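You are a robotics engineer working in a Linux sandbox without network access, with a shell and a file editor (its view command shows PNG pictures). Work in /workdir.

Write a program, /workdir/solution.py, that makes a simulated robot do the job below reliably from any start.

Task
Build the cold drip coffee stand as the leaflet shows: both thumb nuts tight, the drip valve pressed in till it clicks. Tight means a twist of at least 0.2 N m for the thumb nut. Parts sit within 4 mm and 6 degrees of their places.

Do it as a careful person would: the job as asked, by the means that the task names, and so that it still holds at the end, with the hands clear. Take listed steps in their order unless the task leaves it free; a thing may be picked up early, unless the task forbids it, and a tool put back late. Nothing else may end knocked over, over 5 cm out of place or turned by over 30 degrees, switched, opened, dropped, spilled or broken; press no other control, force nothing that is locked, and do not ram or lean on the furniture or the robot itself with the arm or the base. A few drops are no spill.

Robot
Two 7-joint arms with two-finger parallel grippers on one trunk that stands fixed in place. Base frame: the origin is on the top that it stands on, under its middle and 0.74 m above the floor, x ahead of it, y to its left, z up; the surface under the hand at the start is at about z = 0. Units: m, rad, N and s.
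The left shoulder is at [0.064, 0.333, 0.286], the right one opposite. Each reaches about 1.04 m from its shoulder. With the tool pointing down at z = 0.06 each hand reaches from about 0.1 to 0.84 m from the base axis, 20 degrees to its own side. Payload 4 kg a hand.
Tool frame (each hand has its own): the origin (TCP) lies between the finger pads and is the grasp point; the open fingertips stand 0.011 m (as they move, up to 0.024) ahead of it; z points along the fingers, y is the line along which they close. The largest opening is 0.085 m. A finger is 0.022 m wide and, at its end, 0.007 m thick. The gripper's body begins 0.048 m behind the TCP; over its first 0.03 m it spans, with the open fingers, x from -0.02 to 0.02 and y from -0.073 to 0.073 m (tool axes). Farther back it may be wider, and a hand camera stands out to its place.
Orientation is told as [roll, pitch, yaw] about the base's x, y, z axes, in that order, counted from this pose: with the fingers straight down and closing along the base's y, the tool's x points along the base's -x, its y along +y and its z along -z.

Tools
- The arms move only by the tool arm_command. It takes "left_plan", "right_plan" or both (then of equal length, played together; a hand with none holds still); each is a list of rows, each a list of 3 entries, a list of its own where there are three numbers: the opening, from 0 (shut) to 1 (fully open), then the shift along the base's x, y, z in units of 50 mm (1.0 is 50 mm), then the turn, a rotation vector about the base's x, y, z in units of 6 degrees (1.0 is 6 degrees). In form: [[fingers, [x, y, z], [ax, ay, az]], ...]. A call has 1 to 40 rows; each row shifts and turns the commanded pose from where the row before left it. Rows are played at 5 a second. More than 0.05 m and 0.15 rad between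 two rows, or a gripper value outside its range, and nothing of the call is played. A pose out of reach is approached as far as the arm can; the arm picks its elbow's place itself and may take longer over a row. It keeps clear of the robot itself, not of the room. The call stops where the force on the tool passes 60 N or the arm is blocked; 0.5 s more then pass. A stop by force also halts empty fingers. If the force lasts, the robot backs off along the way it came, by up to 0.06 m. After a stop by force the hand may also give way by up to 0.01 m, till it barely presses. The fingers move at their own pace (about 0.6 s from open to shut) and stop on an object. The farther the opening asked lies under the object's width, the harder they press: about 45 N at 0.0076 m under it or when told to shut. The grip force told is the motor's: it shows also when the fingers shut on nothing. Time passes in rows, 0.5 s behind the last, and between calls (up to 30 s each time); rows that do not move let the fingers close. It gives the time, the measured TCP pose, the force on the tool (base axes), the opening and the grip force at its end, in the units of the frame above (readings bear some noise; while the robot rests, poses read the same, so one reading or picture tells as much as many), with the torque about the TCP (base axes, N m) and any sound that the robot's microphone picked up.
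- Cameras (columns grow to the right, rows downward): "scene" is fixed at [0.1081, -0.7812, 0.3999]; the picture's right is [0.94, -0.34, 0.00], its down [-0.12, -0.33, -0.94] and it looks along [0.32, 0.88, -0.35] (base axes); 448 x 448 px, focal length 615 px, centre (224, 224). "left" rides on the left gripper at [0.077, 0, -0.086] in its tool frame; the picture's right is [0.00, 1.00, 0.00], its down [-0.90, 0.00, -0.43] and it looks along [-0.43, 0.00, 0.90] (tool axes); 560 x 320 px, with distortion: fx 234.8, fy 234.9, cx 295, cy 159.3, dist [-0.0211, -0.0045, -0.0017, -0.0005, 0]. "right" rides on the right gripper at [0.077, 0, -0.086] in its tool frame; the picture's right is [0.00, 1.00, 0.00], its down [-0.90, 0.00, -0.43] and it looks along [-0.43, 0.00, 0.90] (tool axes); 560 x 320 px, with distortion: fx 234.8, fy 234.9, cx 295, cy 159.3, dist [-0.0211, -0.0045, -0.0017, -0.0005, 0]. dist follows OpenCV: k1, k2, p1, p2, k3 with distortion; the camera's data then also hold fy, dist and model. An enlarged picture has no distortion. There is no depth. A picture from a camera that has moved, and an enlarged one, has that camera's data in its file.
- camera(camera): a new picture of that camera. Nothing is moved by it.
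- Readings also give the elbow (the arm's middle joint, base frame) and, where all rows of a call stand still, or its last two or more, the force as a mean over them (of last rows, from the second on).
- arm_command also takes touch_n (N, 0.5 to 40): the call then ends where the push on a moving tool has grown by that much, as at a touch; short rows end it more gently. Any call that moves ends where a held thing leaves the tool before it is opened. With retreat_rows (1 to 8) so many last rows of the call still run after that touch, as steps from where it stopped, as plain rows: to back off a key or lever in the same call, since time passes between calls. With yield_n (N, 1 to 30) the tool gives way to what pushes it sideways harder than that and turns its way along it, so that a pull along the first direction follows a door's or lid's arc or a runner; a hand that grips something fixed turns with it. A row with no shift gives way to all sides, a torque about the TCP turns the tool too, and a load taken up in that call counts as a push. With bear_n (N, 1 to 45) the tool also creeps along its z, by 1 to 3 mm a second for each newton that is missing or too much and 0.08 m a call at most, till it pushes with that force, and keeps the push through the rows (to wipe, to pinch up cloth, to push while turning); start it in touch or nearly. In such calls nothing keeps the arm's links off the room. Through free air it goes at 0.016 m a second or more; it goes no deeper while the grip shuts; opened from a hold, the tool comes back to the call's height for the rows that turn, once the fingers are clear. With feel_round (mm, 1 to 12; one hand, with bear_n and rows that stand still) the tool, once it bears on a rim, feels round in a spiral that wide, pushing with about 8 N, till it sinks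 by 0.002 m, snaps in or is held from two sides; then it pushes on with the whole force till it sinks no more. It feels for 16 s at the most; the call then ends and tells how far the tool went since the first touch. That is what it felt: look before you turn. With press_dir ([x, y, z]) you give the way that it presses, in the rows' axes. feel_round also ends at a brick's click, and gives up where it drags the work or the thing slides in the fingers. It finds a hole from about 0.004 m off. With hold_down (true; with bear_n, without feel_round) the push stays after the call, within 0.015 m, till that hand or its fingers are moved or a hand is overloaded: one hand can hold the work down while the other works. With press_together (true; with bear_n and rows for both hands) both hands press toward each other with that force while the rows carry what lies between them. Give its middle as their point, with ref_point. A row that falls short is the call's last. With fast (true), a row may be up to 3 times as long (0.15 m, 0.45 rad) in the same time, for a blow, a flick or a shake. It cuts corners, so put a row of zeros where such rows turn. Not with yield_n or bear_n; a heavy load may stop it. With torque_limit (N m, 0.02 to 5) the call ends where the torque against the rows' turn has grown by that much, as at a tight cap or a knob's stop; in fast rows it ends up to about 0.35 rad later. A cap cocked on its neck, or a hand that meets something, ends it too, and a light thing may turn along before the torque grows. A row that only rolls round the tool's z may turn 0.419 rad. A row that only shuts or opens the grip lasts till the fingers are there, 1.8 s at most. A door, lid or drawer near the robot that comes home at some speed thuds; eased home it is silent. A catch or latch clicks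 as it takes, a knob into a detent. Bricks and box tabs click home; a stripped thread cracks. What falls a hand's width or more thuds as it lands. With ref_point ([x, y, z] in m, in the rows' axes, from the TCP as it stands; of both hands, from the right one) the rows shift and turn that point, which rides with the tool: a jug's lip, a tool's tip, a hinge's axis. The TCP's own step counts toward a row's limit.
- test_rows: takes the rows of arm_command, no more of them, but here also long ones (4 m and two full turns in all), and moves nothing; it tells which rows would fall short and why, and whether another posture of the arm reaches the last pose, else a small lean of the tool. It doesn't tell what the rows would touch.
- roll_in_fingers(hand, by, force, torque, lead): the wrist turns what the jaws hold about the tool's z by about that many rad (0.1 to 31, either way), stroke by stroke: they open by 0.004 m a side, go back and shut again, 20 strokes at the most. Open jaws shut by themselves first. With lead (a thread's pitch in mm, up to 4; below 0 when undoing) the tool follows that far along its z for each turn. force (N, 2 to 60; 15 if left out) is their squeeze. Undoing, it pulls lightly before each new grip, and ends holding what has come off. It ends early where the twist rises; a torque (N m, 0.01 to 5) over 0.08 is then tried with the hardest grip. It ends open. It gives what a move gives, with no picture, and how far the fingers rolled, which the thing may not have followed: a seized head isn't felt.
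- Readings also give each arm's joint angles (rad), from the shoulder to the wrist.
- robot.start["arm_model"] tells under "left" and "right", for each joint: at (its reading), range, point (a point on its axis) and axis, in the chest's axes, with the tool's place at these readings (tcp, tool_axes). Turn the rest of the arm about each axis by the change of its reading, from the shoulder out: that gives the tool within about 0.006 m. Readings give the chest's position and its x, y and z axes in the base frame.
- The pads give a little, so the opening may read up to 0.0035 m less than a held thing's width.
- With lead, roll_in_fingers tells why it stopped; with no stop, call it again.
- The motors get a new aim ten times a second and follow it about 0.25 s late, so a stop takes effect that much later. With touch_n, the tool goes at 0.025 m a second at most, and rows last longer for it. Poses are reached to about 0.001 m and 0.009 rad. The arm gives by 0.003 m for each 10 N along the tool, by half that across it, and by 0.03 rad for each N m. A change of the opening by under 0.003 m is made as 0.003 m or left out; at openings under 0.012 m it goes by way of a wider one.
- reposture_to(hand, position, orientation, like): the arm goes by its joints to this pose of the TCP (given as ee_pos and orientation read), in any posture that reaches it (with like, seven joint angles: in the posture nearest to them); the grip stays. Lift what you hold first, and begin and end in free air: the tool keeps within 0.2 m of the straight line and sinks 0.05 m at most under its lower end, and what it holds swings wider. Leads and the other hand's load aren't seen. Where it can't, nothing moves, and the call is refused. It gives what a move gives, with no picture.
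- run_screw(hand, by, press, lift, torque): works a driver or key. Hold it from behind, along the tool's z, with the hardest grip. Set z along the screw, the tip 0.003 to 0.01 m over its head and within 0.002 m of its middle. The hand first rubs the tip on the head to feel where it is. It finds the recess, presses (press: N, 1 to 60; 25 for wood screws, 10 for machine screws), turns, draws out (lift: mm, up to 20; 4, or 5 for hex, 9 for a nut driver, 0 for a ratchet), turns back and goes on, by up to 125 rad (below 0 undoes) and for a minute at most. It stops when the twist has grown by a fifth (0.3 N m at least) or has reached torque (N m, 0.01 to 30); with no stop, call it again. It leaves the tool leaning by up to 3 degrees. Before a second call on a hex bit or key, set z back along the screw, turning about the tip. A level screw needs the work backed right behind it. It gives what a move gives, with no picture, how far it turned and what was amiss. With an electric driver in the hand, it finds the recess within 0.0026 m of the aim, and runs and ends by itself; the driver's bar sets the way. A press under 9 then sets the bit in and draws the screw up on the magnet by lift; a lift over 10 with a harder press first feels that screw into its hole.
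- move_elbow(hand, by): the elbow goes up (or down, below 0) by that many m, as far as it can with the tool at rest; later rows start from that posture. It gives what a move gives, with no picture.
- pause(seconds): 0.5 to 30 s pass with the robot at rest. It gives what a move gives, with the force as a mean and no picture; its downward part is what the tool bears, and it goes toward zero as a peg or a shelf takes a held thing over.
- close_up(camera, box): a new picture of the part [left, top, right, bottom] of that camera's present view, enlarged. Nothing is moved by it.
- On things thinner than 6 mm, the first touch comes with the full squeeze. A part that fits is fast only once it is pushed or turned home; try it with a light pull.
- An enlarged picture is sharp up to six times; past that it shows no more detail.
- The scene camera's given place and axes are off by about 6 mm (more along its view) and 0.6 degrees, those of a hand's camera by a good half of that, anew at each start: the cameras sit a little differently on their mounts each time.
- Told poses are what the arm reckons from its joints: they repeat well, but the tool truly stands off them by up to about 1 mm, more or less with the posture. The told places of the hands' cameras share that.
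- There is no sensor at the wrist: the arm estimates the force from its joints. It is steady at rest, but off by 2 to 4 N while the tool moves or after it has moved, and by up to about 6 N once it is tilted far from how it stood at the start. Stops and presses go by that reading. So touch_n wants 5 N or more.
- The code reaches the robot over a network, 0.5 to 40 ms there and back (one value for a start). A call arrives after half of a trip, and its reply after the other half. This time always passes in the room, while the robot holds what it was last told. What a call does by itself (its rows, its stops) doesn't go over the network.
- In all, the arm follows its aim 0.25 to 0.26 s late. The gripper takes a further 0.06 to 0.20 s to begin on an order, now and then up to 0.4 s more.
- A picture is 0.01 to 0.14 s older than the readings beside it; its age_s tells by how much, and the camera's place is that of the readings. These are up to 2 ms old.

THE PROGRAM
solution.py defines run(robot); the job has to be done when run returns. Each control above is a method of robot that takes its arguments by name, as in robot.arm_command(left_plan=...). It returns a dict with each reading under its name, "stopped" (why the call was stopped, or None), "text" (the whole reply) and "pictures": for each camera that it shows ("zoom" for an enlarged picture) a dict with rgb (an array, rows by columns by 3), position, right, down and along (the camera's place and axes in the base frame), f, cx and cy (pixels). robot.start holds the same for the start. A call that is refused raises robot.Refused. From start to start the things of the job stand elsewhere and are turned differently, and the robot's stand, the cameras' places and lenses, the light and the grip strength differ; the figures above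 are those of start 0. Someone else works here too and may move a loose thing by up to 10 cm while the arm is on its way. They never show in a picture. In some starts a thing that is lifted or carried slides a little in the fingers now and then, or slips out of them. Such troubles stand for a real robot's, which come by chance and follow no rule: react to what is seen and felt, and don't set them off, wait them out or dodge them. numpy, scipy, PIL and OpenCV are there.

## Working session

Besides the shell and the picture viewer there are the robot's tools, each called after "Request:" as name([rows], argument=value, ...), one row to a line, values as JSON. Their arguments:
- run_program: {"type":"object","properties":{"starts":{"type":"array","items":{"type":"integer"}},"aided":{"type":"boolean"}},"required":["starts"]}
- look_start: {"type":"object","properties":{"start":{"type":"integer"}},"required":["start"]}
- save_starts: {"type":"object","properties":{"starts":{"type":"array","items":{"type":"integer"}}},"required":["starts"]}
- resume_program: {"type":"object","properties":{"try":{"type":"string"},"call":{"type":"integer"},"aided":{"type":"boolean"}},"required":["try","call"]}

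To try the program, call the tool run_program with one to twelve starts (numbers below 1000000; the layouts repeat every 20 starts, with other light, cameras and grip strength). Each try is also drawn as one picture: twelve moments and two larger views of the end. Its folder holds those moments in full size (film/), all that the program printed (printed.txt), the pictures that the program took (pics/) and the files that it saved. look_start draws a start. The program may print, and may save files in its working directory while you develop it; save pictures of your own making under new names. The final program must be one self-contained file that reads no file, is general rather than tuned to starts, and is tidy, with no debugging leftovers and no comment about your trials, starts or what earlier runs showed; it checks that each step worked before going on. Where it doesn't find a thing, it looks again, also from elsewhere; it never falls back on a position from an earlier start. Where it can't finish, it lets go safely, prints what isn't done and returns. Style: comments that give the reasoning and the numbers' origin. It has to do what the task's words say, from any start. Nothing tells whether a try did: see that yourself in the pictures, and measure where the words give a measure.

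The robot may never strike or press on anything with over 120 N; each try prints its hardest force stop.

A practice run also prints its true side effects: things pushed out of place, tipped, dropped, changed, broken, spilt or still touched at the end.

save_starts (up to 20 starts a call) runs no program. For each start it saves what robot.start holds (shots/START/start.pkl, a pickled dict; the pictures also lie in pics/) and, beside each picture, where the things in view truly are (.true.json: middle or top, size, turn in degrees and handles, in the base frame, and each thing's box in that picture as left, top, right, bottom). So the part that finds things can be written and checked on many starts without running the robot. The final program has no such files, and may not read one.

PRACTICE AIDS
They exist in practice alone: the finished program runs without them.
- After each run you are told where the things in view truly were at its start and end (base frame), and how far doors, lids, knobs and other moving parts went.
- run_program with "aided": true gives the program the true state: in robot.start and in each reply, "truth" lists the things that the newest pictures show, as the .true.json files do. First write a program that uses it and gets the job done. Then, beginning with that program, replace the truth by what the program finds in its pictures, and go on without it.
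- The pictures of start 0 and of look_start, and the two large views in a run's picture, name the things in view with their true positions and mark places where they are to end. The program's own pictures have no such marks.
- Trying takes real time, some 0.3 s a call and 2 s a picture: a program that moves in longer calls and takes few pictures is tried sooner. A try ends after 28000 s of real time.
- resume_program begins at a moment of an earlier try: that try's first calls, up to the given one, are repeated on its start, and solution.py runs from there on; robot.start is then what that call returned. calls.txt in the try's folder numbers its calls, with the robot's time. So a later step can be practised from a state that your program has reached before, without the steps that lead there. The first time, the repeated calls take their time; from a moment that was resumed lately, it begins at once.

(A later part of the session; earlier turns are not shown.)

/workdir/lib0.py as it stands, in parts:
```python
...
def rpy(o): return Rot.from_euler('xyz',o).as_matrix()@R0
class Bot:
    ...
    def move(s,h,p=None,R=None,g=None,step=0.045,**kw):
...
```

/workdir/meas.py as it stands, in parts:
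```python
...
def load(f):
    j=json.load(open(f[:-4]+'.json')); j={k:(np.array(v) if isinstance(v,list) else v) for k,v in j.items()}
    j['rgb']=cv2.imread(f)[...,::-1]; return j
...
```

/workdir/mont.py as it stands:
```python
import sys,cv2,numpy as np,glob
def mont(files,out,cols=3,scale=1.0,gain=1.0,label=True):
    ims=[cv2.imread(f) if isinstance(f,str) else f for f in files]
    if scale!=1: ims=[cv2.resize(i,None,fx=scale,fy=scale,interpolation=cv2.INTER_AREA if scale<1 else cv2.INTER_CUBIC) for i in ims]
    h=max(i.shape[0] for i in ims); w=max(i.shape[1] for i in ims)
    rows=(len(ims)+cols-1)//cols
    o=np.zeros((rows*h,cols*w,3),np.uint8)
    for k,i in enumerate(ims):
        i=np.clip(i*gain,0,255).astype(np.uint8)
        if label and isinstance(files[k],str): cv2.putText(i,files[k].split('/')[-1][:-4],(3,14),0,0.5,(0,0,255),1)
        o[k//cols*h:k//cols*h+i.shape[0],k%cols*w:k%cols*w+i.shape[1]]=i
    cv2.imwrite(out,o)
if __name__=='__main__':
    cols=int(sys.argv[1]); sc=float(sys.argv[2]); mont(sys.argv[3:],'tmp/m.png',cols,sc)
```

View /workdir/tmp/m.png

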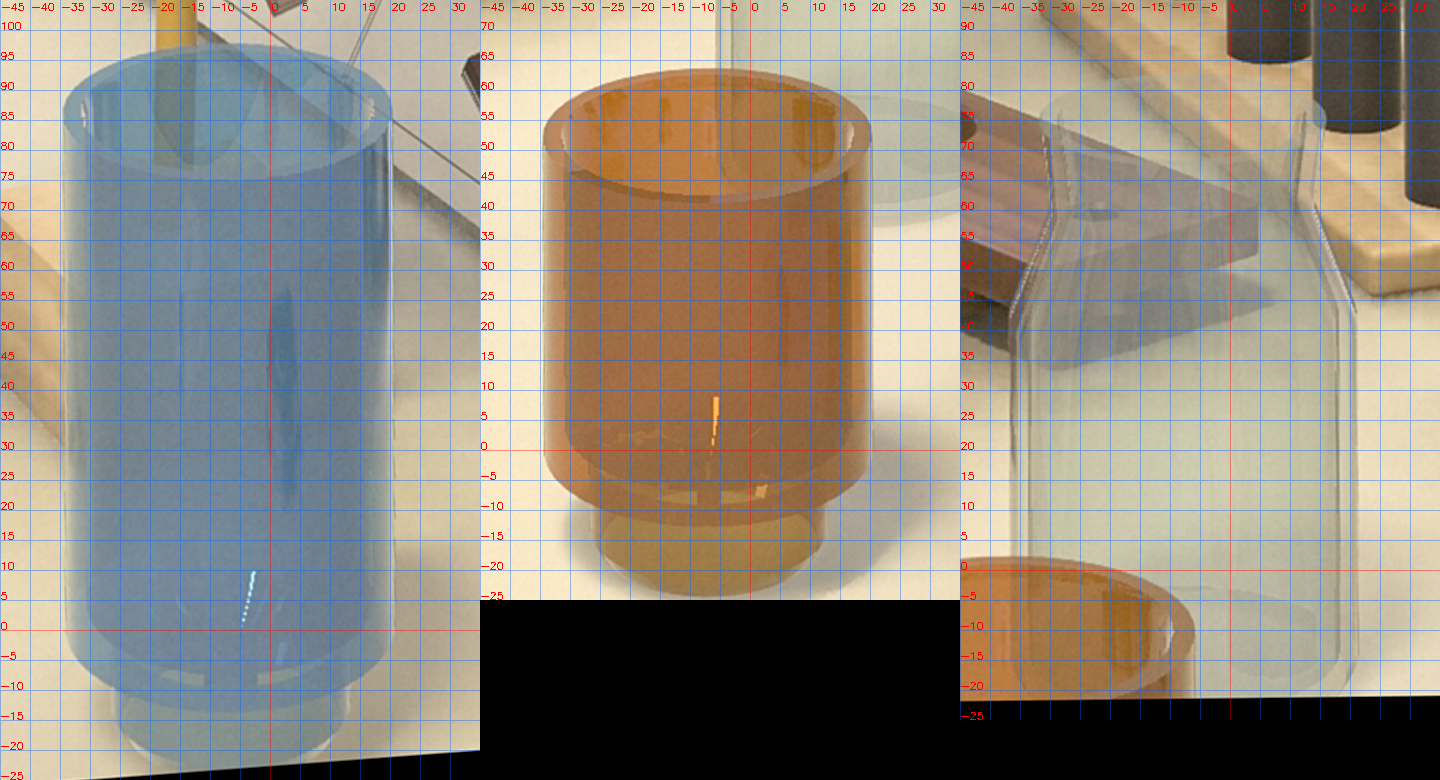

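View /workdir/tmp/m2.png

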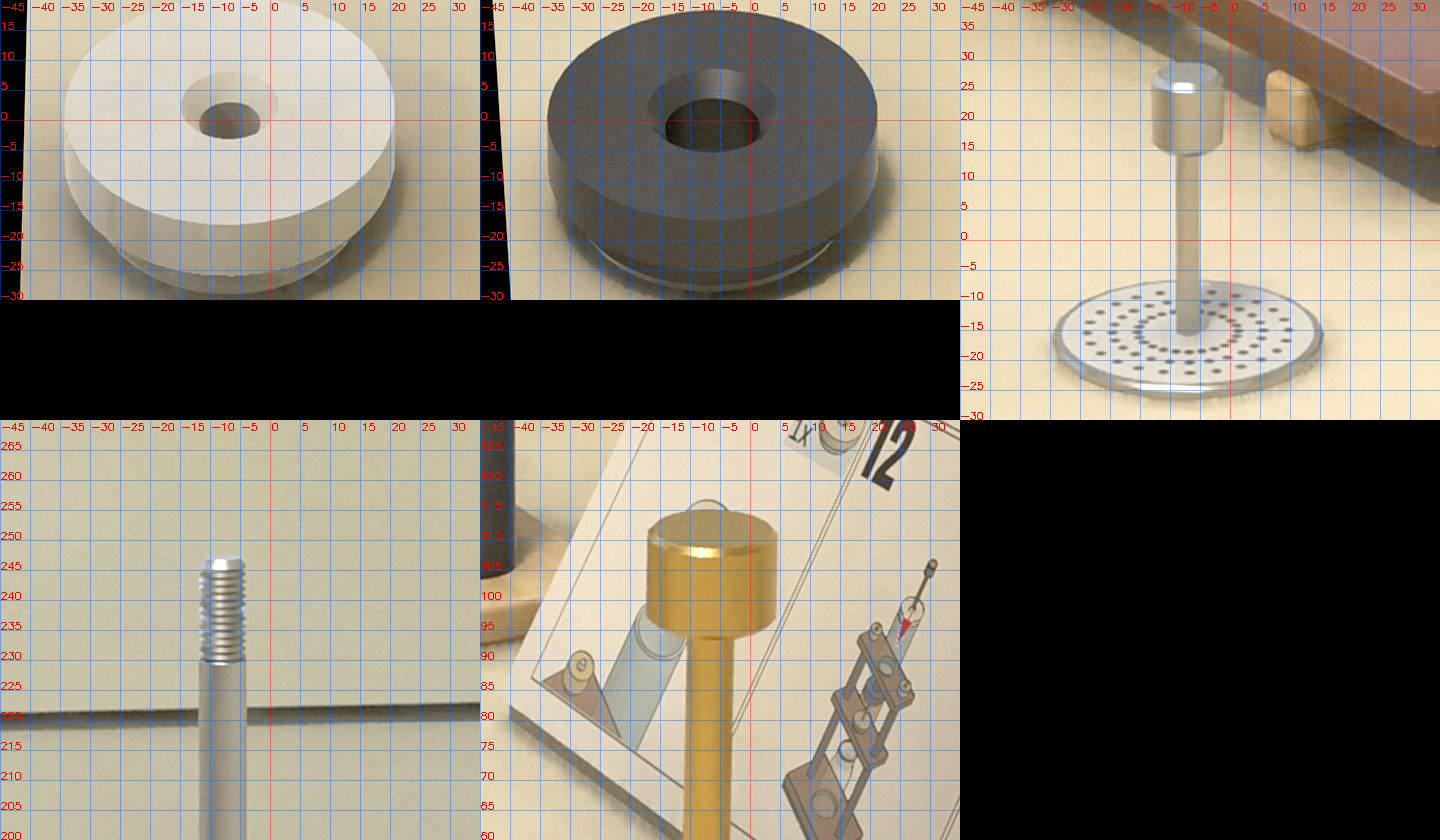

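```bash
cd /workdir; cat > tmp/mount.py <<'E'
import pickle,numpy as np,sys
sys.path.insert(0,'.')
from lib0 import *
np.set_printoptions(precision=4,suppress=True,linewidth=170)
for s in range(20):
  st=pickle.load(open(f'shots/{s}/start.pkl','rb'))
  for h in ('left','right'):
    p=st['pictures'][h]; R=rpy(st[h+'_orientation']); t=np.array(st[h+'_ee_pos'])
    if s<8 or h=='left': print(s,h[0],R.T@(p['position']-t),R.T@p['along'],R.T@p['right'],p['f'],p.get('fy'),p['cx'],p['cy'],p.get('dist'),p['rgb'].shape)
E
python3 tmp/mount.py
cat lib0.py > solution.py; cat >> solution.py <<'E'
def run(robot):
    b=Bot(robot); np.set_printoptions(precision=2,suppress=True)
    def err(r,p,R): return 1e3*(np.array(r['right_ee_pos'])-p),1e3*Rot.from_matrix(rpy(r['right_orientation'])@R.T).as_rotvec()
    b.move('left',[0.25,0.5,0.42])
    b.move('right',[0.4,-0.2,0.40],rpy([0,0,-1.57]))
    for p in ([0.35,0.0,0.36],[0.42,-0.1,0.3],[0.3,-0.1,0.33]):
        R=rpy([0,-0.2,-2.0])
        r=b.move('right',p,R); print('move',*err(r,p,R),r['right_wrist_force'])
        for i in range(4):
            r=robot.pause(seconds=0.5); print(' pause',*err(r,p,R),r['right_wrist_force'])
        for i in range(5):
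            e,w=err(r,p,R)
            r=robot.arm_command(right_plan=[[1,list(-e/50),list(-np.degrees(w/1e3)/6)]]+[[1,[0,0,0],[0,0,0]]]*2); print(' corr',*err(r,p,R),r['right_wrist_force'])
            b.p['right']=b.p['right']-e/1e3; b.R['right']=Rot.from_rotvec(-w/1e3).as_matrix()@b.R['right']
        r=robot.arm_command(right_plan=[[1,[0,0,-0.1],[0,0,0]]]*4); b.p['right']=b.p['right']-[0,0,0.02]; print(' down',*err(r,p,R),r['right_wrist_force'])
        r=robot.arm_command(right_plan=[[1,[0,0,-0.1],[0,0,0]]]*4,touch_n=5); b.p['right']=b.p['right']-[0,0,0.02]; print(' down',*err(r,p,R),r['right_wrist_force'],r['stopped'])
    for yaw,t in ((-0.3,1.0),(-1.2,1.0),(-2.2,0.9),(-3.14,0.5),(-4.2,0.8),(-5.2,1.0)):
        b.move('right',[0.4,-0.1,0.42],rpy([0,-t,yaw])); robot.camera(camera='right')
E
```

```text
0 l [ 0.0766  0.001  -0.087 ] [-0.4285 -0.0001  0.9036] [-0.0001  1.      0.0001] 234.8 234.9 295.0 159.3 [-0.0211 -0.0045 -0.0017 -0.0005  0.    ] (320, 560, 3)
0 r [ 0.0775  0.     -0.0856] [-0.4301 -0.0008  0.9027] [-0.      1.      0.0009] 234.8 234.9 295.0 159.3 [-0.0211 -0.0045 -0.0017 -0.0005  0.    ] (320, 560, 3)
1 l [ 0.0776 -0.0006 -0.0869] [-0.4315  0.0005  0.9021] [-0.0007  1.     -0.0008] 234.8 234.9 295.0 159.3 [-0.0211 -0.0045 -0.0017 -0.0005  0.    ] (320, 560, 3)
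1 r [ 0.0767 -0.0006 -0.0855] [-0.4306 -0.0003  0.9026] [-0.0009  1.     -0.0001] 234.8 234.9 295.0 159.3 [-0.0211 -0.0045 -0.0017 -0.0005  0.    ] (320, 560, 3)
2 l [ 0.0775  0.0003 -0.0868] [-0.4307  0.0009  0.9024] [-0.0011  1.     -0.0016] 234.8 234.9 295.0 159.3 [-0.0211 -0.0045 -0.0017 -0.0005  0.    ] (320, 560, 3)
2 r [ 0.0776 -0.0002 -0.0856] [-0.4289  0.0003  0.9033] [-0.0014  1.     -0.001 ] 234.8 234.9 295.0 159.3 [-0.0211 -0.0045 -0.0017 -0.0005  0.    ] (320, 560, 3)
3 l [ 0.0757 -0.0006 -0.0872] [-0.4282 -0.0002  0.9036] [-0.0008  1.     -0.0002] 234.8 234.9 295.0 159.3 [-0.0211 -0.0045 -0.0017 -0.0005  0.    ] (320, 560, 3)
3 r [ 0.077   0.0006 -0.0858] [-0.4285 -0.0009  0.9036] [-0.0002  1.      0.0008] 234.8 234.9 295.0 159.3 [-0.0211 -0.0045 -0.0017 -0.0005  0.    ] (320, 560, 3)
4 l [ 0.0775  0.0001 -0.0868] [-0.4309  0.0007  0.9024] [ 0.0003  1.     -0.0007] 234.8 234.9 295.0 159.3 [-0.0211 -0.0045 -0.0017 -0.0005  0.    ] (320, 560, 3)
4 r [ 0.0768 -0.0006 -0.0858] [-0.4307 -0.0004  0.9025] [-0.0005  1.      0.0001] 234.8 234.9 295.0 159.3 [-0.0211 -0.0045 -0.0017 -0.0005  0.    ] (320, 560, 3)
5 l [ 0.0763  0.0006 -0.0869] [-0.43    0.0005  0.9028] [-0.0009  1.     -0.0009] 234.8 234.9 295.0 159.3 [-0.0211 -0.0045 -0.0017 -0.0005  0.    ] (320, 560, 3)
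5 r [ 0.0772  0.0005 -0.0858] [-0.4308 -0.0007  0.9025] [-0.0011  1.      0.0002] 234.8 234.9 295.0 159.3 [-0.0211 -0.0045 -0.0017 -0.0005  0.    ] (320, 560, 3)
6 l [ 0.0772  0.     -0.0874] [-0.4293 -0.0001  0.9032] [0.0015 1.     0.0009] 234.8 234.9 295.0 159.3 [-0.0211 -0.0045 -0.0017 -0.0005  0.    ] (320, 560, 3)
6 r [ 0.0768 -0.0006 -0.0855] [-0.4309  0.0012  0.9024] [ 0.0021  1.     -0.0003] 234.8 234.9 295.0 159.3 [-0.0211 -0.0045 -0.0017 -0.0005  0.    ] (320, 560, 3)
7 l [ 0.0795  0.0004 -0.0862] [-0.4317 -0.0012  0.902 ] [0.0011 1.     0.0019] 234.8 234.9 295.0 159.3 [-0.0211 -0.0045 -0.0017 -0.0005  0.    ] (320, 560, 3)
7 r [ 0.0771 -0.001  -0.0854] [-0.4329 -0.0001  0.9015] [0.001  1.     0.0006] 234.8 234.9 295.0 159.3 [-0.0211 -0.0045 -0.0017 -0.0005  0.    ] (320, 560, 3)
8 l [ 0.0777 -0.0005 -0.0868] [-0.4302  0.0007  0.9027] [ 0.0006  1.     -0.0005] 234.8 234.9 295.0 159.3 [-0.0211 -0.0045 -0.0017 -0.0005  0.    ] (320, 560, 3)
9 l [ 0.0771  0.0005 -0.087 ] [-0.4311 -0.0013  0.9023] [-0.0013  1.      0.0008] 234.8 234.9 295.0 159.3 [-0.0211 -0.0045 -0.0017 -0.0005  0.    ] (320, 560, 3)
10 l [ 0.0759 -0.     -0.087 ] [-0.4313 -0.      0.9022] [-0.0001  1.     -0.    ] 234.8 234.9 295.0 159.3 [-0.0211 -0.0045 -0.0017 -0.0005  0.    ] (320, 560, 3)
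11 l [ 0.0777 -0.0001 -0.0869] [-0.4295 -0.0003  0.9031] [-0.0011  1.     -0.0002] 234.8 234.9 295.0 159.3 [-0.0211 -0.0045 -0.0017 -0.0005  0.    ] (320, 560, 3)
12 l [ 0.0775 -0.0003 -0.0869] [-0.4303 -0.0006  0.9027] [0.0007 1.     0.001 ] 234.8 234.9 295.0 159.3 [-0.0211 -0.0045 -0.0017 -0.0005  0.    ] (320, 560, 3)
13 l [ 0.0776 -0.0007 -0.0866] [-0.4302  0.0025  0.9027] [ 0.0006  1.     -0.0025] 234.8 234.9 295.0 159.3 [-0.0211 -0.0045 -0.0017 -0.0005  0.    ] (320, 560, 3)
14 l [ 0.0768  0.0009 -0.0867] [-0.4314  0.0002  0.9022] [-0.0007  1.     -0.0005] 234.8 234.9 295.0 159.3 [-0.0211 -0.0045 -0.0017 -0.0005  0.    ] (320, 560, 3)
15 l [ 0.0763  0.0004 -0.0867] [-0.4304  0.0032  0.9027] [ 0.0016  1.     -0.0027] 234.8 234.9 295.0 159.3 [-0.0211 -0.0045 -0.0017 -0.0005  0.    ] (320, 560, 3)
16 l [ 0.078   0.     -0.0873] [-0.4302  0.0003  0.9027] [-0.0005  1.     -0.0006] 234.8 234.9 295.0 159.3 [-0.0211 -0.0045 -0.0017 -0.0005  0.    ] (320, 560, 3)
17 l [ 0.0765 -0.001  -0.0873] [-0.4309  0.0023  0.9024] [ 0.0008  1.     -0.0022] 234.8 234.9 295.0 159.3 [-0.0211 -0.0045 -0.0017 -0.0005  0.    ] (320, 560, 3)
18 l [ 0.0763  0.0002 -0.087 ] [-0.4303  0.0018  0.9027] [ 0.0022  1.     -0.0009] 234.8 234.9 295.0 159.3 [-0.0211 -0.0045 -0.0017 -0.0005  0.    ] (320, 560, 3)
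19 l [ 0.0759 -0.0004 -0.0869] [-0.4311  0.0007  0.9023] [ 0.0005  1.     -0.0004] 234.8 234.9 295.0 159.3 [-0.0211 -0.0045 -0.0017 -0.0005  0.    ] (320, 560, 3)
```

Request:
run_program(starts=[0])

```text
start 0: the program ran to its end; ended at 59 s after 50 calls; force stops 0; side effects: none; picture: runs/007_start0/film.png
truly, at the start (base frame, m): stand base middle [0.176, 0.121, 0.132], turned -128.0 degrees; long sleeve middle [0.587, 0.453, 0.07], turned -90.0 degrees; short sleeve middle [0.586, 0.353, 0.053], turned -90.0 degrees; stand shelf middle [0.395, 0.323, 0.017], turned -70.0 degrees; long sleeve middle [0.586, 0.403, 0.07], turned -90.0 degrees; short sleeve middle [0.586, 0.303, 0.053], turned -90.0 degrees; stand shelf middle [0.48, 0.353, 0.017], turned -70.0 degrees; coffee jug middle [0.462, 0.129, 0.046], turned 176.0 degrees; grounds cup middle [0.384, -0.002, 0.034], turned 121.0 degrees; water tank middle [0.445, -0.126, 0.051], turned 133.0 degrees; steel filter middle [0.345, 0.188, 0.023], turned 168.0 degrees; cup lid middle [0.465, -0.277, 0.008], turned 30.0 degrees; tank lid middle [0.294, -0.246, 0.008], turned -179.0 degrees; thumb nut middle [0.291, 0.389, 0.007], turned 1.0 degrees; thumb nut middle [0.33, 0.615, 0.007], turned 122.0 degrees; drip valve middle [0.488, -0.019, 0.066], turned -90.0 degrees
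truly, at the end (base frame, m): stand base middle [0.176, 0.121, 0.132], turned -128.0 degrees; long sleeve middle [0.587, 0.453, 0.07], turned -90.0 degrees; short sleeve middle [0.586, 0.353, 0.053], turned -90.0 degrees; stand shelf middle [0.395, 0.323, 0.017], turned -70.0 degrees; long sleeve middle [0.586, 0.403, 0.07], turned -90.0 degrees; short sleeve middle [0.586, 0.303, 0.053], turned -90.0 degrees; stand shelf middle [0.48, 0.353, 0.017], turned -70.0 degrees; coffee jug middle [0.462, 0.129, 0.046], turned 176.0 degrees; grounds cup middle [0.384, -0.002, 0.034], turned 121.0 degrees; water tank middle [0.445, -0.126, 0.051], turned 133.0 degrees; steel filter middle [0.345, 0.188, 0.023], turned 168.0 degrees; cup lid middle [0.465, -0.277, 0.008], turned 30.0 degrees; tank lid middle [0.294, -0.246, 0.008], turned -179.0 degrees; thumb nut middle [0.291, 0.389, 0.007], turned 1.0 degrees; thumb nut middle [0.33, 0.615, 0.007], turned 122.0 degrees; drip valve middle [0.488, -0.019, 0.066], turned -90.0 degrees
move [ 0.6 -0.7  0.4] [ 1.91 -3.03  1.39] [-0.5, 0.6, -1.3]
 pause [ 0.6 -0.6  0.3] [ 1.92 -3.03  3.39] [-0.4, 0.6, -1.3]
 pause [ 0.6 -0.6  0.3] [ 1.92 -3.03  3.39] [-0.4, 0.6, -1.2]
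 pause [ 0.6 -0.6  0.3] [ 1.92 -3.03  3.39] [-0.4, 0.6, -1.1]
 pause [ 0.6 -0.6  0.3] [ 1.92 -3.03  3.39] [-0.4, 0.6, -1.3]
 corr [-0.4  0.5 -0.4] [-8.09  1.57 -4.59] [-1.9, -0.5, -1.8]
 corr [ 0.4  0.2 -0.2] [ 1.92 -3.03  3.39] [-3.5, -0.9, -0.8]
 corr [ 0.   0.2 -0.3] [ 4.77  3.2  -2.99] [-2.2, -0.7, 0.6]
 corr [ 0.   0.2 -0.1] [ 4.77  3.2  -2.99] [-2.2, -0.7, 0.6]
 corr [-0.1 -0.2  0.7] [-7.5  -1.95 -1.99] [-1.3, 0.7, -1.0]
 down [ -0.4  -0.3 -20.1] [-9.31 -1.16  8.01] [-0.3, 0.3, -0.2]
 down [  0.1  -0.5 -39.3] [-7.49 -1.97  6.01] [-0.3, -0.6, 2.4] None
move [ 0.8 -1.1  0.3] [ 1.73  1.37 -0.4 ] [-1.5, 0.9, -1.7]
 pause [ 0.3 -0.5 -0.1] [-3.54 -0.53  0.4 ] [-1.6, 0.4, -2.1]
 pause [ 0.3 -0.5 -0.1] [-3.54 -0.53  0.4 ] [-1.6, 0.4, -2.1]
 pause [ 0.3 -0.5 -0.1] [-3.54 -0.53  0.4 ] [-1.4, 0.4, -2.1]
 pause [ 0.3 -0.5 -0.1] [-3.54 -0.53  0.4 ] [-1.5, 0.4, -2.0]
 corr [-0.3  0.9 -0.2] [-3.54 -0.53  0.4 ] [-1.0, -1.4, -2.0]
 corr [ 0.3 -0.5 -0.1] [ 5.46 -2.5  -0.  ] [-0.2, -0.3, -0.7]
 corr [-0.1  0.8  0.5] [-3.54 -0.53  0.4 ] [-0.4, -0.6, -0.9]
 corr [ 0.  -0.5  0. ] [4.77 3.21 0.01] [-1.3, -1.7, -0.7]
 corr [ 0.  -0.5 -0.2] [4.77 3.21 0.01] [-1.3, -1.9, -0.7]
 down [ -0.1   0.2 -20.2] [4.77 3.21 0.01] [-0.3, -0.6, 0.2]
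 down [  0.    0.1 -40.1] [4.77 3.21 0.01] [-0.1, -0.7, 0.8] None
move [ 0.2  0.2 -0.3] [-0.32 -3.09 -1.41] [-0.7, -0.5, -0.4]
 pause [ 0.7  0.2 -0.6] [-1.73 -1.36 -1.6 ] [-0.6, -0.6, -0.5]
 pause [ 0.7  0.2 -0.6] [-1.73 -1.36 -1.6 ] [-0.7, -0.5, -0.4]
 pause [ 0.7  0.2 -0.6] [-1.73 -1.36 -1.6 ] [-0.7, -0.5, -0.4]
 pause [ 0.7  0.2 -0.6] [-1.73 -1.36 -1.6 ] [-0.6, -0.5, -0.4]
 corr [-0.5  0.7  0.1] [-1.73 -1.36 -1.6 ] [-0.1, -1.3, -0.1]
 corr [ 0.3 -0.7  0.2] [ 0.09 -2.2  -1.6 ] [-0.3, -1.2, -0.6]
 corr [0.5 0.3 0.3] [1.92 6.66 7.61] [0.3, -1.1, 1.1]
 corr [-0.2 -0.3  0.2] [-1.73 -1.36 -1.6 ] [0.4, -0.3, -0.4]
 corr [-0.3 -0.3  0.2] [-1.73 -1.36 -1.6 ] [0.5, -0.3, -0.4]
 down [  0.1  -0.2 -20. ] [-0.91  0.42 -2.  ] [1.1, -0.1, 1.7]
 down [ -0.1  -0.2 -40.8] [-1.82  0.83 -2.  ] [0.6, 0.1, -0.7] None
```

```bash
cd /workdir; cat runs/007_start0/printed.txt; python3 -c "
from mont import *
f=sorted(glob.glob('runs/007_start0/pics/*right.png'))[1:]
mont([np.ascontiguousarray(cv2.imread(x)[::-1,::-1]) for x in f],'tmp/m.png',2)"
```

```text
move [ 0.6 -0.7  0.4] [ 1.91 -3.03  1.39] [-0.5, 0.6, -1.3]
 pause [ 0.6 -0.6  0.3] [ 1.92 -3.03  3.39] [-0.4, 0.6, -1.3]
 pause [ 0.6 -0.6  0.3] [ 1.92 -3.03  3.39] [-0.4, 0.6, -1.2]
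 pause [ 0.6 -0.6  0.3] [ 1.92 -3.03  3.39] [-0.4, 0.6, -1.1]
 pause [ 0.6 -0.6  0.3] [ 1.92 -3.03  3.39] [-0.4, 0.6, -1.3]
 corr [-0.4  0.5 -0.4] [-8.09  1.57 -4.59] [-1.9, -0.5, -1.8]
 corr [ 0.4  0.2 -0.2] [ 1.92 -3.03  3.39] [-3.5, -0.9, -0.8]
 corr [ 0.   0.2 -0.3] [ 4.77  3.2  -2.99] [-2.2, -0.7, 0.6]
 corr [ 0.   0.2 -0.1] [ 4.77  3.2  -2.99] [-2.2, -0.7, 0.6]
 corr [-0.1 -0.2  0.7] [-7.5  -1.95 -1.99] [-1.3, 0.7, -1.0]
 down [ -0.4  -0.3 -20.1] [-9.31 -1.16  8.01] [-0.3, 0.3, -0.2]
 down [  0.1  -0.5 -39.3] [-7.49 -1.97  6.01] [-0.3, -0.6, 2.4] None
move [ 0.8 -1.1  0.3] [ 1.73  1.37 -0.4 ] [-1.5, 0.9, -1.7]
 pause [ 0.3 -0.5 -0.1] [-3.54 -0.53  0.4 ] [-1.6, 0.4, -2.1]
 pause [ 0.3 -0.5 -0.1] [-3.54 -0.53  0.4 ] [-1.6, 0.4, -2.1]
 pause [ 0.3 -0.5 -0.1] [-3.54 -0.53  0.4 ] [-1.4, 0.4, -2.1]
 pause [ 0.3 -0.5 -0.1] [-3.54 -0.53  0.4 ] [-1.5, 0.4, -2.0]
 corr [-0.3  0.9 -0.2] [-3.54 -0.53  0.4 ] [-1.0, -1.4, -2.0]
 corr [ 0.3 -0.5 -0.1] [ 5.46 -2.5  -0.  ] [-0.2, -0.3, -0.7]
 corr [-0.1  0.8  0.5] [-3.54 -0.53  0.4 ] [-0.4, -0.6, -0.9]
 corr [ 0.  -0.5  0. ] [4.77 3.21 0.01] [-1.3, -1.7, -0.7]
 corr [ 0.  -0.5 -0.2] [4.77 3.21 0.01] [-1.3, -1.9, -0.7]
 down [ -0.1   0.2 -20.2] [4.77 3.21 0.01] [-0.3, -0.6, 0.2]
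 down [  0.    0.1 -40.1] [4.77 3.21 0.01] [-0.1, -0.7, 0.8] None
move [ 0.2  0.2 -0.3] [-0.32 -3.09 -1.41] [-0.7, -0.5, -0.4]
 pause [ 0.7  0.2 -0.6] [-1.73 -1.36 -1.6 ] [-0.6, -0.6, -0.5]
 pause [ 0.7  0.2 -0.6] [-1.73 -1.36 -1.6 ] [-0.7, -0.5, -0.4]
 pause [ 0.7  0.2 -0.6] [-1.73 -1.36 -1.6 ] [-0.7, -0.5, -0.4]
 pause [ 0.7  0.2 -0.6] [-1.73 -1.36 -1.6 ] [-0.6, -0.5, -0.4]
 corr [-0.5  0.7  0.1] [-1.73 -1.36 -1.6 ] [-0.1, -1.3, -0.1]
 corr [ 0.3 -0.7  0.2] [ 0.09 -2.2  -1.6 ] [-0.3, -1.2, -0.6]
 corr [0.5 0.3 0.3] [1.92 6.66 7.61] [0.3, -1.1, 1.1]
 corr [-0.2 -0.3  0.2] [-1.73 -1.36 -1.6 ] [0.4, -0.3, -0.4]
 corr [-0.3 -0.3  0.2] [-1.73 -1.36 -1.6 ] [0.5, -0.3, -0.4]
 down [  0.1  -0.2 -20. ] [-0.91  0.42 -2.  ] [1.1, -0.1, 1.7]
 down [ -0.1  -0.2 -40.8] [-1.82  0.83 -2.  ] [0.6, 0.1, -0.7] None
```

View /workdir/tmp/m.png

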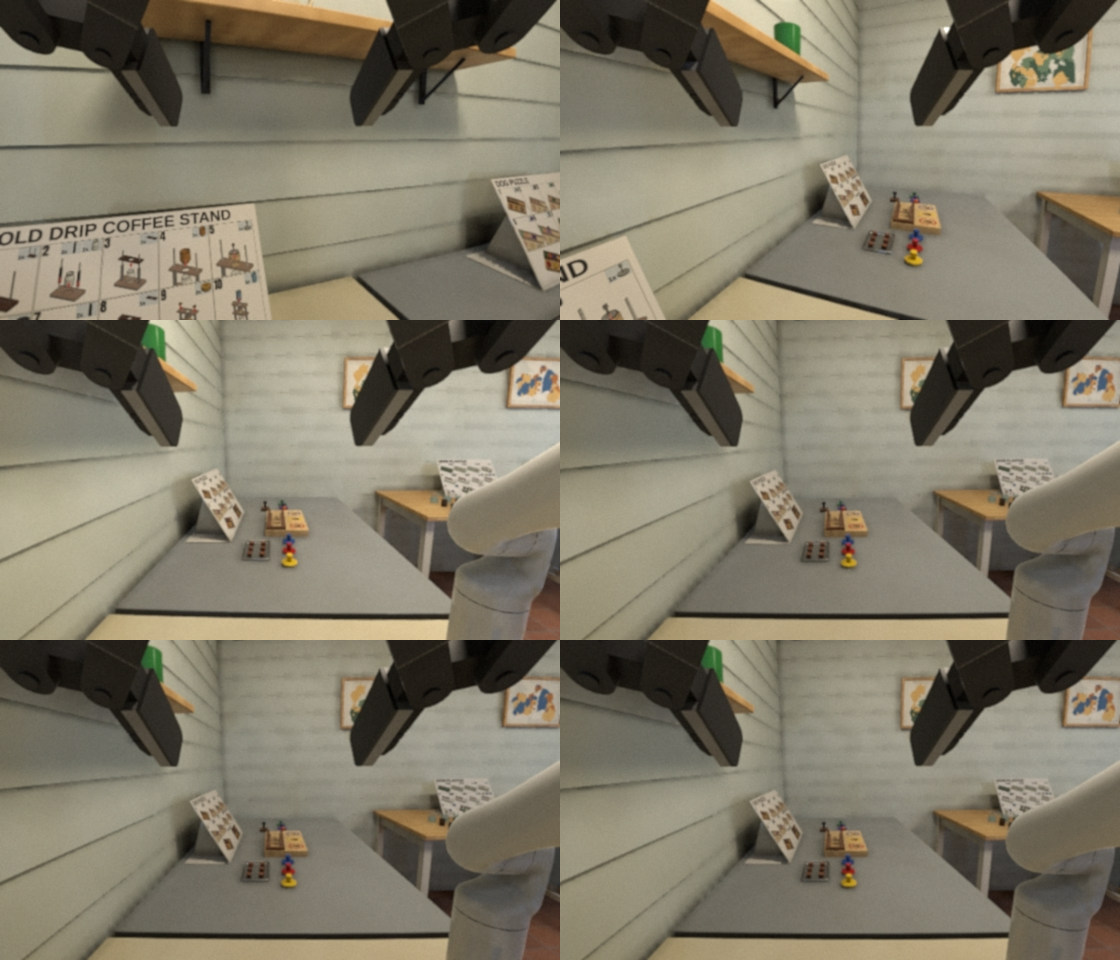

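```bash
cd /workdir; cat lib0.py > solution.py; cat >> solution.py <<'E'
def run(robot):
    b=Bot(robot); np.set_printoptions(precision=2,suppress=True)
    m=robot.start['arm_model']['right']
    def fk(q):
        R=np.eye(3); t=np.zeros(3)
        for p,a,d in zip(m['point'],m['axis'],np.array(q)-m['at']):
            Q=Rot.from_rotvec(d*np.array(a)/np.linalg.norm(a)).as_matrix(); t=R@(p-Q@p)+t; R=R@Q
        return R@m['tcp']+t+[0,0,0.2858],R@np.array(m['tool_axes']).T
    a=np.radians(25.5); Mc=np.array([[0,1,0],[-np.cos(a),0,-np.sin(a)],[-np.sin(a),0,np.cos(a)]]).T
    def rep(r,p,R):
        c=robot.camera(camera='right')['pictures']['right']
        Rc=np.array([c['right'],c['down'],c['along']]).T@Mc.T; pc=c['position']-Rc@[0.077,0,-0.086]
        pf,Rf=fk(r['right_joint angles'])
        rv=lambda A:1e3*Rot.from_matrix(A@R.T).as_rotvec()
        print('cmd',1e3*(b.p['right']-p),rv(b.R['right']),'| ee',1e3*(np.array(r['right_ee_pos'])-p),rv(rpy(r['right_orientation'])),'| cam',1e3*(pc-p),rv(Rc),'| fk',1e3*(pf-p),rv(Rf))
    b.move('left',[0.25,0.5,0.42])
    p=np.array([0.4,-0.1,0.36]); R=rpy([0,-0.2,-2.0])
    b.move('right',p,R); rep(robot.pause(seconds=1),p,R)
    for i in range(1,9):
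        b.move('right',p+[0.0003*i,0,0],R); rep(robot.pause(seconds=0.5),p,R)
    for i in range(1,9):
        b.move('right',p,Rot.from_rotvec([0.002*i,0,0]).as_matrix()@R); rep(robot.pause(seconds=0.5),p,R)
    for i in range(1,6):
        b.move('right',p-[0,0,0.01*i],R); rep(robot.pause(seconds=0.5),p,R)
    for y in (-0.3,0.05):
        b.move('right',[0.38,y,0.45],rpy([0,-1.2,-0.3])); robot.camera(camera='right')
    b.move('right',[0.35,-0.35,0.42],rpy([0,0,-1.57]))
    b.move('left',[0.35,0.3,0.42],rpy([0,0,1.0]))
    for yaw in (0.3,1.2): b.move('left',[0.35,0.35,0.45],rpy([0,-1.1,yaw])); robot.camera(camera='left')
    b.move('left',[0.3,0.35,0.42],rpy([0,0,2.5]))
    for p in ([0.3,0.15,0.42],[0.3,-0.1,0.42]): b.move('left',p,rpy([0,-0.4,3.14])); robot.camera(camera='left')
E
```

```text
(no output)
```

Request:
run_program(starts=[0])

```text
start 0: the program ran to its end; ended at 64 s after 82 calls; force stops 0; side effects: none; picture: runs/008_start0/film.png
truly, at the start (base frame, m): stand base middle [0.176, 0.121, 0.132], turned -128.0 degrees; long sleeve middle [0.587, 0.453, 0.07], turned -90.0 degrees; short sleeve middle [0.586, 0.353, 0.053], turned -90.0 degrees; stand shelf middle [0.395, 0.323, 0.017], turned -70.0 degrees; long sleeve middle [0.586, 0.403, 0.07], turned -90.0 degrees; short sleeve middle [0.586, 0.303, 0.053], turned -90.0 degrees; stand shelf middle [0.48, 0.353, 0.017], turned -70.0 degrees; coffee jug middle [0.462, 0.129, 0.046], turned 176.0 degrees; grounds cup middle [0.384, -0.002, 0.034], turned 121.0 degrees; water tank middle [0.445, -0.126, 0.051], turned 133.0 degrees; steel filter middle [0.345, 0.188, 0.023], turned 168.0 degrees; cup lid middle [0.465, -0.277, 0.008], turned 30.0 degrees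; tank lid middle [0.294, -0.246, 0.008], turned -179.0 degrees; thumb nut middle [0.291, 0.389, 0.007], turned 1.0 degrees; thumb nut middle [0.33, 0.615, 0.007], turned 122.0 degrees; drip valve middle [0.488, -0.019, 0.066], turned -90.0 degrees
truly, at the end (base frame, m): stand base middle [0.176, 0.121, 0.132], turned -128.0 degrees; long sleeve middle [0.587, 0.453, 0.07], turned -90.0 degrees; short sleeve middle [0.586, 0.353, 0.053], turned -90.0 degrees; stand shelf middle [0.395, 0.323, 0.017], turned -70.0 degrees; long sleeve middle [0.586, 0.403, 0.07], turned -90.0 degrees; short sleeve middle [0.586, 0.303, 0.053], turned -90.0 degrees; stand shelf middle [0.48, 0.353, 0.017], turned -70.0 degrees; coffee jug middle [0.462, 0.129, 0.046], turned 176.0 degrees; grounds cup middle [0.384, -0.002, 0.034], turned 121.0 degrees; water tank middle [0.445, -0.126, 0.051], turned 133.0 degrees; steel filter middle [0.345, 0.188, 0.023], turned 168.0 degrees; cup lid middle [0.465, -0.277, 0.008], turned 30.0 degrees; tank lid middle [0.294, -0.246, 0.008], turned -179.0 degrees; thumb nut middle [0.291, 0.389, 0.007], turned 1.0 degrees; thumb nut middle [0.33, 0.615, 0.007], turned 122.0 degrees; drip valve middle [0.488, -0.019, 0.066], turned -90.0 degrees
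95  0.96]
cmd [2.1 0.  0. ] [0. 0. 0.] | ee [ 2.1  0.2 -0.5] [-0.91  0.42  1.  ] | cam [ 1.1   0.36 -0.89] [-0.6   1.12  1.05] | fk [ 2.23  0.05 -0.18] [ 0.07 -0.95  0.96]
cmd [2.4 0.  0. ] [0. 0. 0.] | ee [ 2.1  0.2 -0.5] [-0.91  0.42  1.  ] | cam [ 1.1   0.36 -0.89] [-0.6   1.12  1.05] | fk [ 2.23  0.05 -0.18] [ 0.07 -0.95  0.96]
cmd [0. 0. 0.] [ 2. -0.  0.] | ee [ 0.3  1.  -0.7] [-0.91  0.42  1.  ] | cam [-0.46  0.86 -0.82] [-0.45  0.9   1.35] | fk [ 0.78  0.85 -0.94] [-0.29 -0.4   1.06]
cmd [0. 0. 0.] [ 4. -0.  0.] | ee [ 0.3  1.  -0.7] [-0.91  0.42  1.  ] | cam [-0.46  0.86 -0.73] [-0.42  0.88  1.35] | fk [ 0.78  0.85 -0.94] [-0.29 -0.4   1.06]
cmd [0. 0. 0.] [ 6. -0. -0.] | ee [ 0.3  1.  -0.7] [-0.91  0.42  1.  ] | cam [-0.46  0.86 -0.73] [-0.42  0.88  1.35] | fk [ 0.29  0.49 -0.83] [-1.5   1.17  0.87]
cmd [0. 0. 0.] [ 8.  0. -0.] | ee [ 0.3  0.9 -0.7] [ 7.28 -3.33  1.  ] | cam [-0.48  0.73 -0.72] [ 7.56 -2.25  0.93] | fk [ 0.51  0.56 -0.43] [ 8.04 -3.83  0.5 ]
cmd [0. 0. 0.] [10. -0.  0.] | ee [ 0.3  0.9 -0.7] [ 7.28 -3.33  1.  ] | cam [-0.48  0.73 -0.72] [ 7.54 -2.33  0.85] | fk [ 0.51  0.56 -0.43] [ 8.04 -3.83  0.5 ]
cmd [0. 0. 0.] [12. -0.  0.] | ee [ 0.3  0.9 -0.7] [ 7.28 -3.33  1.  ] | cam [-0.48  0.73 -0.72] [ 7.54 -2.33  0.85] | fk [ 0.51  0.56 -0.43] [ 8.04 -3.83  0.5 ]
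cmd [0. 0. 0.] [14. -0.  0.] | ee [ 0.3  0.9 -0.7] [ 7.28 -3.33  1.  ] | cam [-0.48  0.73 -0.72] [ 7.54 -2.33  0.85] | fk [ 0.51  0.56 -0.43] [ 8.04 -3.83  0.5 ]
cmd [0. 0. 0.] [16.  0. -0.] | ee [ 0.3  0.9 -0.7] [ 7.28 -3.33  1.  ] | cam [-0.48  0.73 -0.72] [ 7.54 -2.33  0.85] | fk [ 0.51  0.56 -0.43] [ 8.04 -3.83  0.5 ]
cmd [  0.   0. -10.] [0. 0. 0.] | ee [ -0.1   0.1 -10.5] [ 0.91 -0.42  1.  ] | cam [ -1.04   0.16 -10.63] [-0.46  0.36  1.17] | fk [  0.65  -0.05 -10.66] [-0.2  -0.5  -0.29]
cmd [  0.   0. -20.] [0. 0. 0.] | ee [  0.2   0.4 -20.7] [ 0.91 -0.42  1.  ] | cam [ -0.79   0.15 -20.99] [-0.82  0.81  1.01] | fk [ -0.1    0.12 -20.53] [ 0.14 -0.52  0.32]
cmd [  0.   0. -30.] [0. 0. 0.] | ee [ -0.1   0.4 -30.4] [ 0.91 -0.42  1.  ] | cam [ -0.75   0.35 -30.72] [-0.75  0.35  1.13] | fk [  0.08   0.54 -30.5 ] [ 0.59 -0.35  0.82]
cmd [  0.   0. -40.] [0. 0. 0.] | ee [  0.4   0.5 -40.6] [ 0.91 -0.42  1.  ] | cam [ -0.78   0.34 -41.  ] [-0.86  0.55  0.94] | fk [  0.     0.94 -40.83] [-0.22  0.23  3.47]
cmd [  0.   0. -50.] [0. 0. 0.] | ee [  0.4   0.4 -50.3] [ 0.91 -0.42  1.  ] | cam [ -0.59   0.48 -50.83] [-0.45  0.67  0.85] | fk [  0.38   0.14 -50.  ] [ 0.32 -0.92  0.05]
```

```bash
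cd /workdir; python3 -c "
from mont import *
f=sorted(glob.glob('runs/008_start0/pics/*.png'))[-6:]; print(f)
mont(f,'tmp/m.png',2,1.5)"; cat runs/008_start0/printed.txt | head -8
```

```text
['runs/008_start0/pics/078_right.png', 'runs/008_start0/pics/080_right.png', 'runs/008_start0/pics/085_left.png', 'runs/008_start0/pics/088_left.png', 'runs/008_start0/pics/091_left.png', 'runs/008_start0/pics/093_left.png']
cmd [0. 0. 0.] [0. 0. 0.] | ee [ 0.4  0.3 -0.6] [-0.91  0.42  1.  ] | cam [-0.59  0.05 -1.09] [-0.77  0.93  1.04] | fk [ 0.16  0.37 -0.63] [-0.09 -0.01  3.01]
cmd [0.3 0.  0. ] [0. 0. 0.] | ee [ 0.4  0.3 -0.6] [-0.91  0.42  1.  ] | cam [-0.59  0.05 -1.1 ] [-0.74  0.92  1.04] | fk [ 0.16  0.37 -0.63] [-0.09 -0.01  3.01]
cmd [0.6 0.  0. ] [0. 0. 0.] | ee [ 0.4  0.3 -0.6] [-0.91  0.42  1.  ] | cam [-0.59  0.05 -1.1 ] [-0.74  0.92  1.04] | fk [ 0.16  0.37 -0.63] [-0.09 -0.01  3.01]
cmd [0.9 0.  0. ] [0. 0. 0.] | ee [ 0.4  0.3 -0.6] [-0.91  0.42  1.  ] | cam [-0.59  0.05 -1.1 ] [-0.74  0.92  1.04] | fk [ 0.16  0.37 -0.63] [-0.09 -0.01  3.01]
cmd [1.2 0.  0. ] [0. 0. 0.] | ee [ 1.2  0.5 -0.4] [ 0.91 -0.42  1.  ] | cam [ 0.28  0.66 -0.47] [-0.94  0.83  0.59] | fk [ 0.79  0.88 -0.31] [-0.12 -0.05  2.85]
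cmd [1.5 0.  0. ] [0. 0. 0.] | ee [ 1.2  0.5 -0.4] [-0.91  0.42  1.  ] | cam [ 0.28  0.65 -0.57] [-1.    0.96  0.62] | fk [ 0.79  0.88 -0.31] [-0.12 -0.05  2.85]
cmd [1.8 0.  0. ] [0. 0. 0.] | ee [ 2.1  0.2 -0.5] [-0.91  0.42  1.  ] | cam [ 1.1   0.36 -0.9 ] [-0.57  1.11  1.05] | fk [ 2.23  0.05 -0.18] [ 0.07 -0.95  0.96]
cmd [2.1 0.  0. ] [0. 0. 0.] | ee [ 2.1  0.2 -0.5] [-0.91  0.42  1.  ] | cam [ 1.1   0.36 -0.89] [-0.6   1.12  1.05] | fk [ 2.23  0.05 -0.18] [ 0.07 -0.95  0.96]
```

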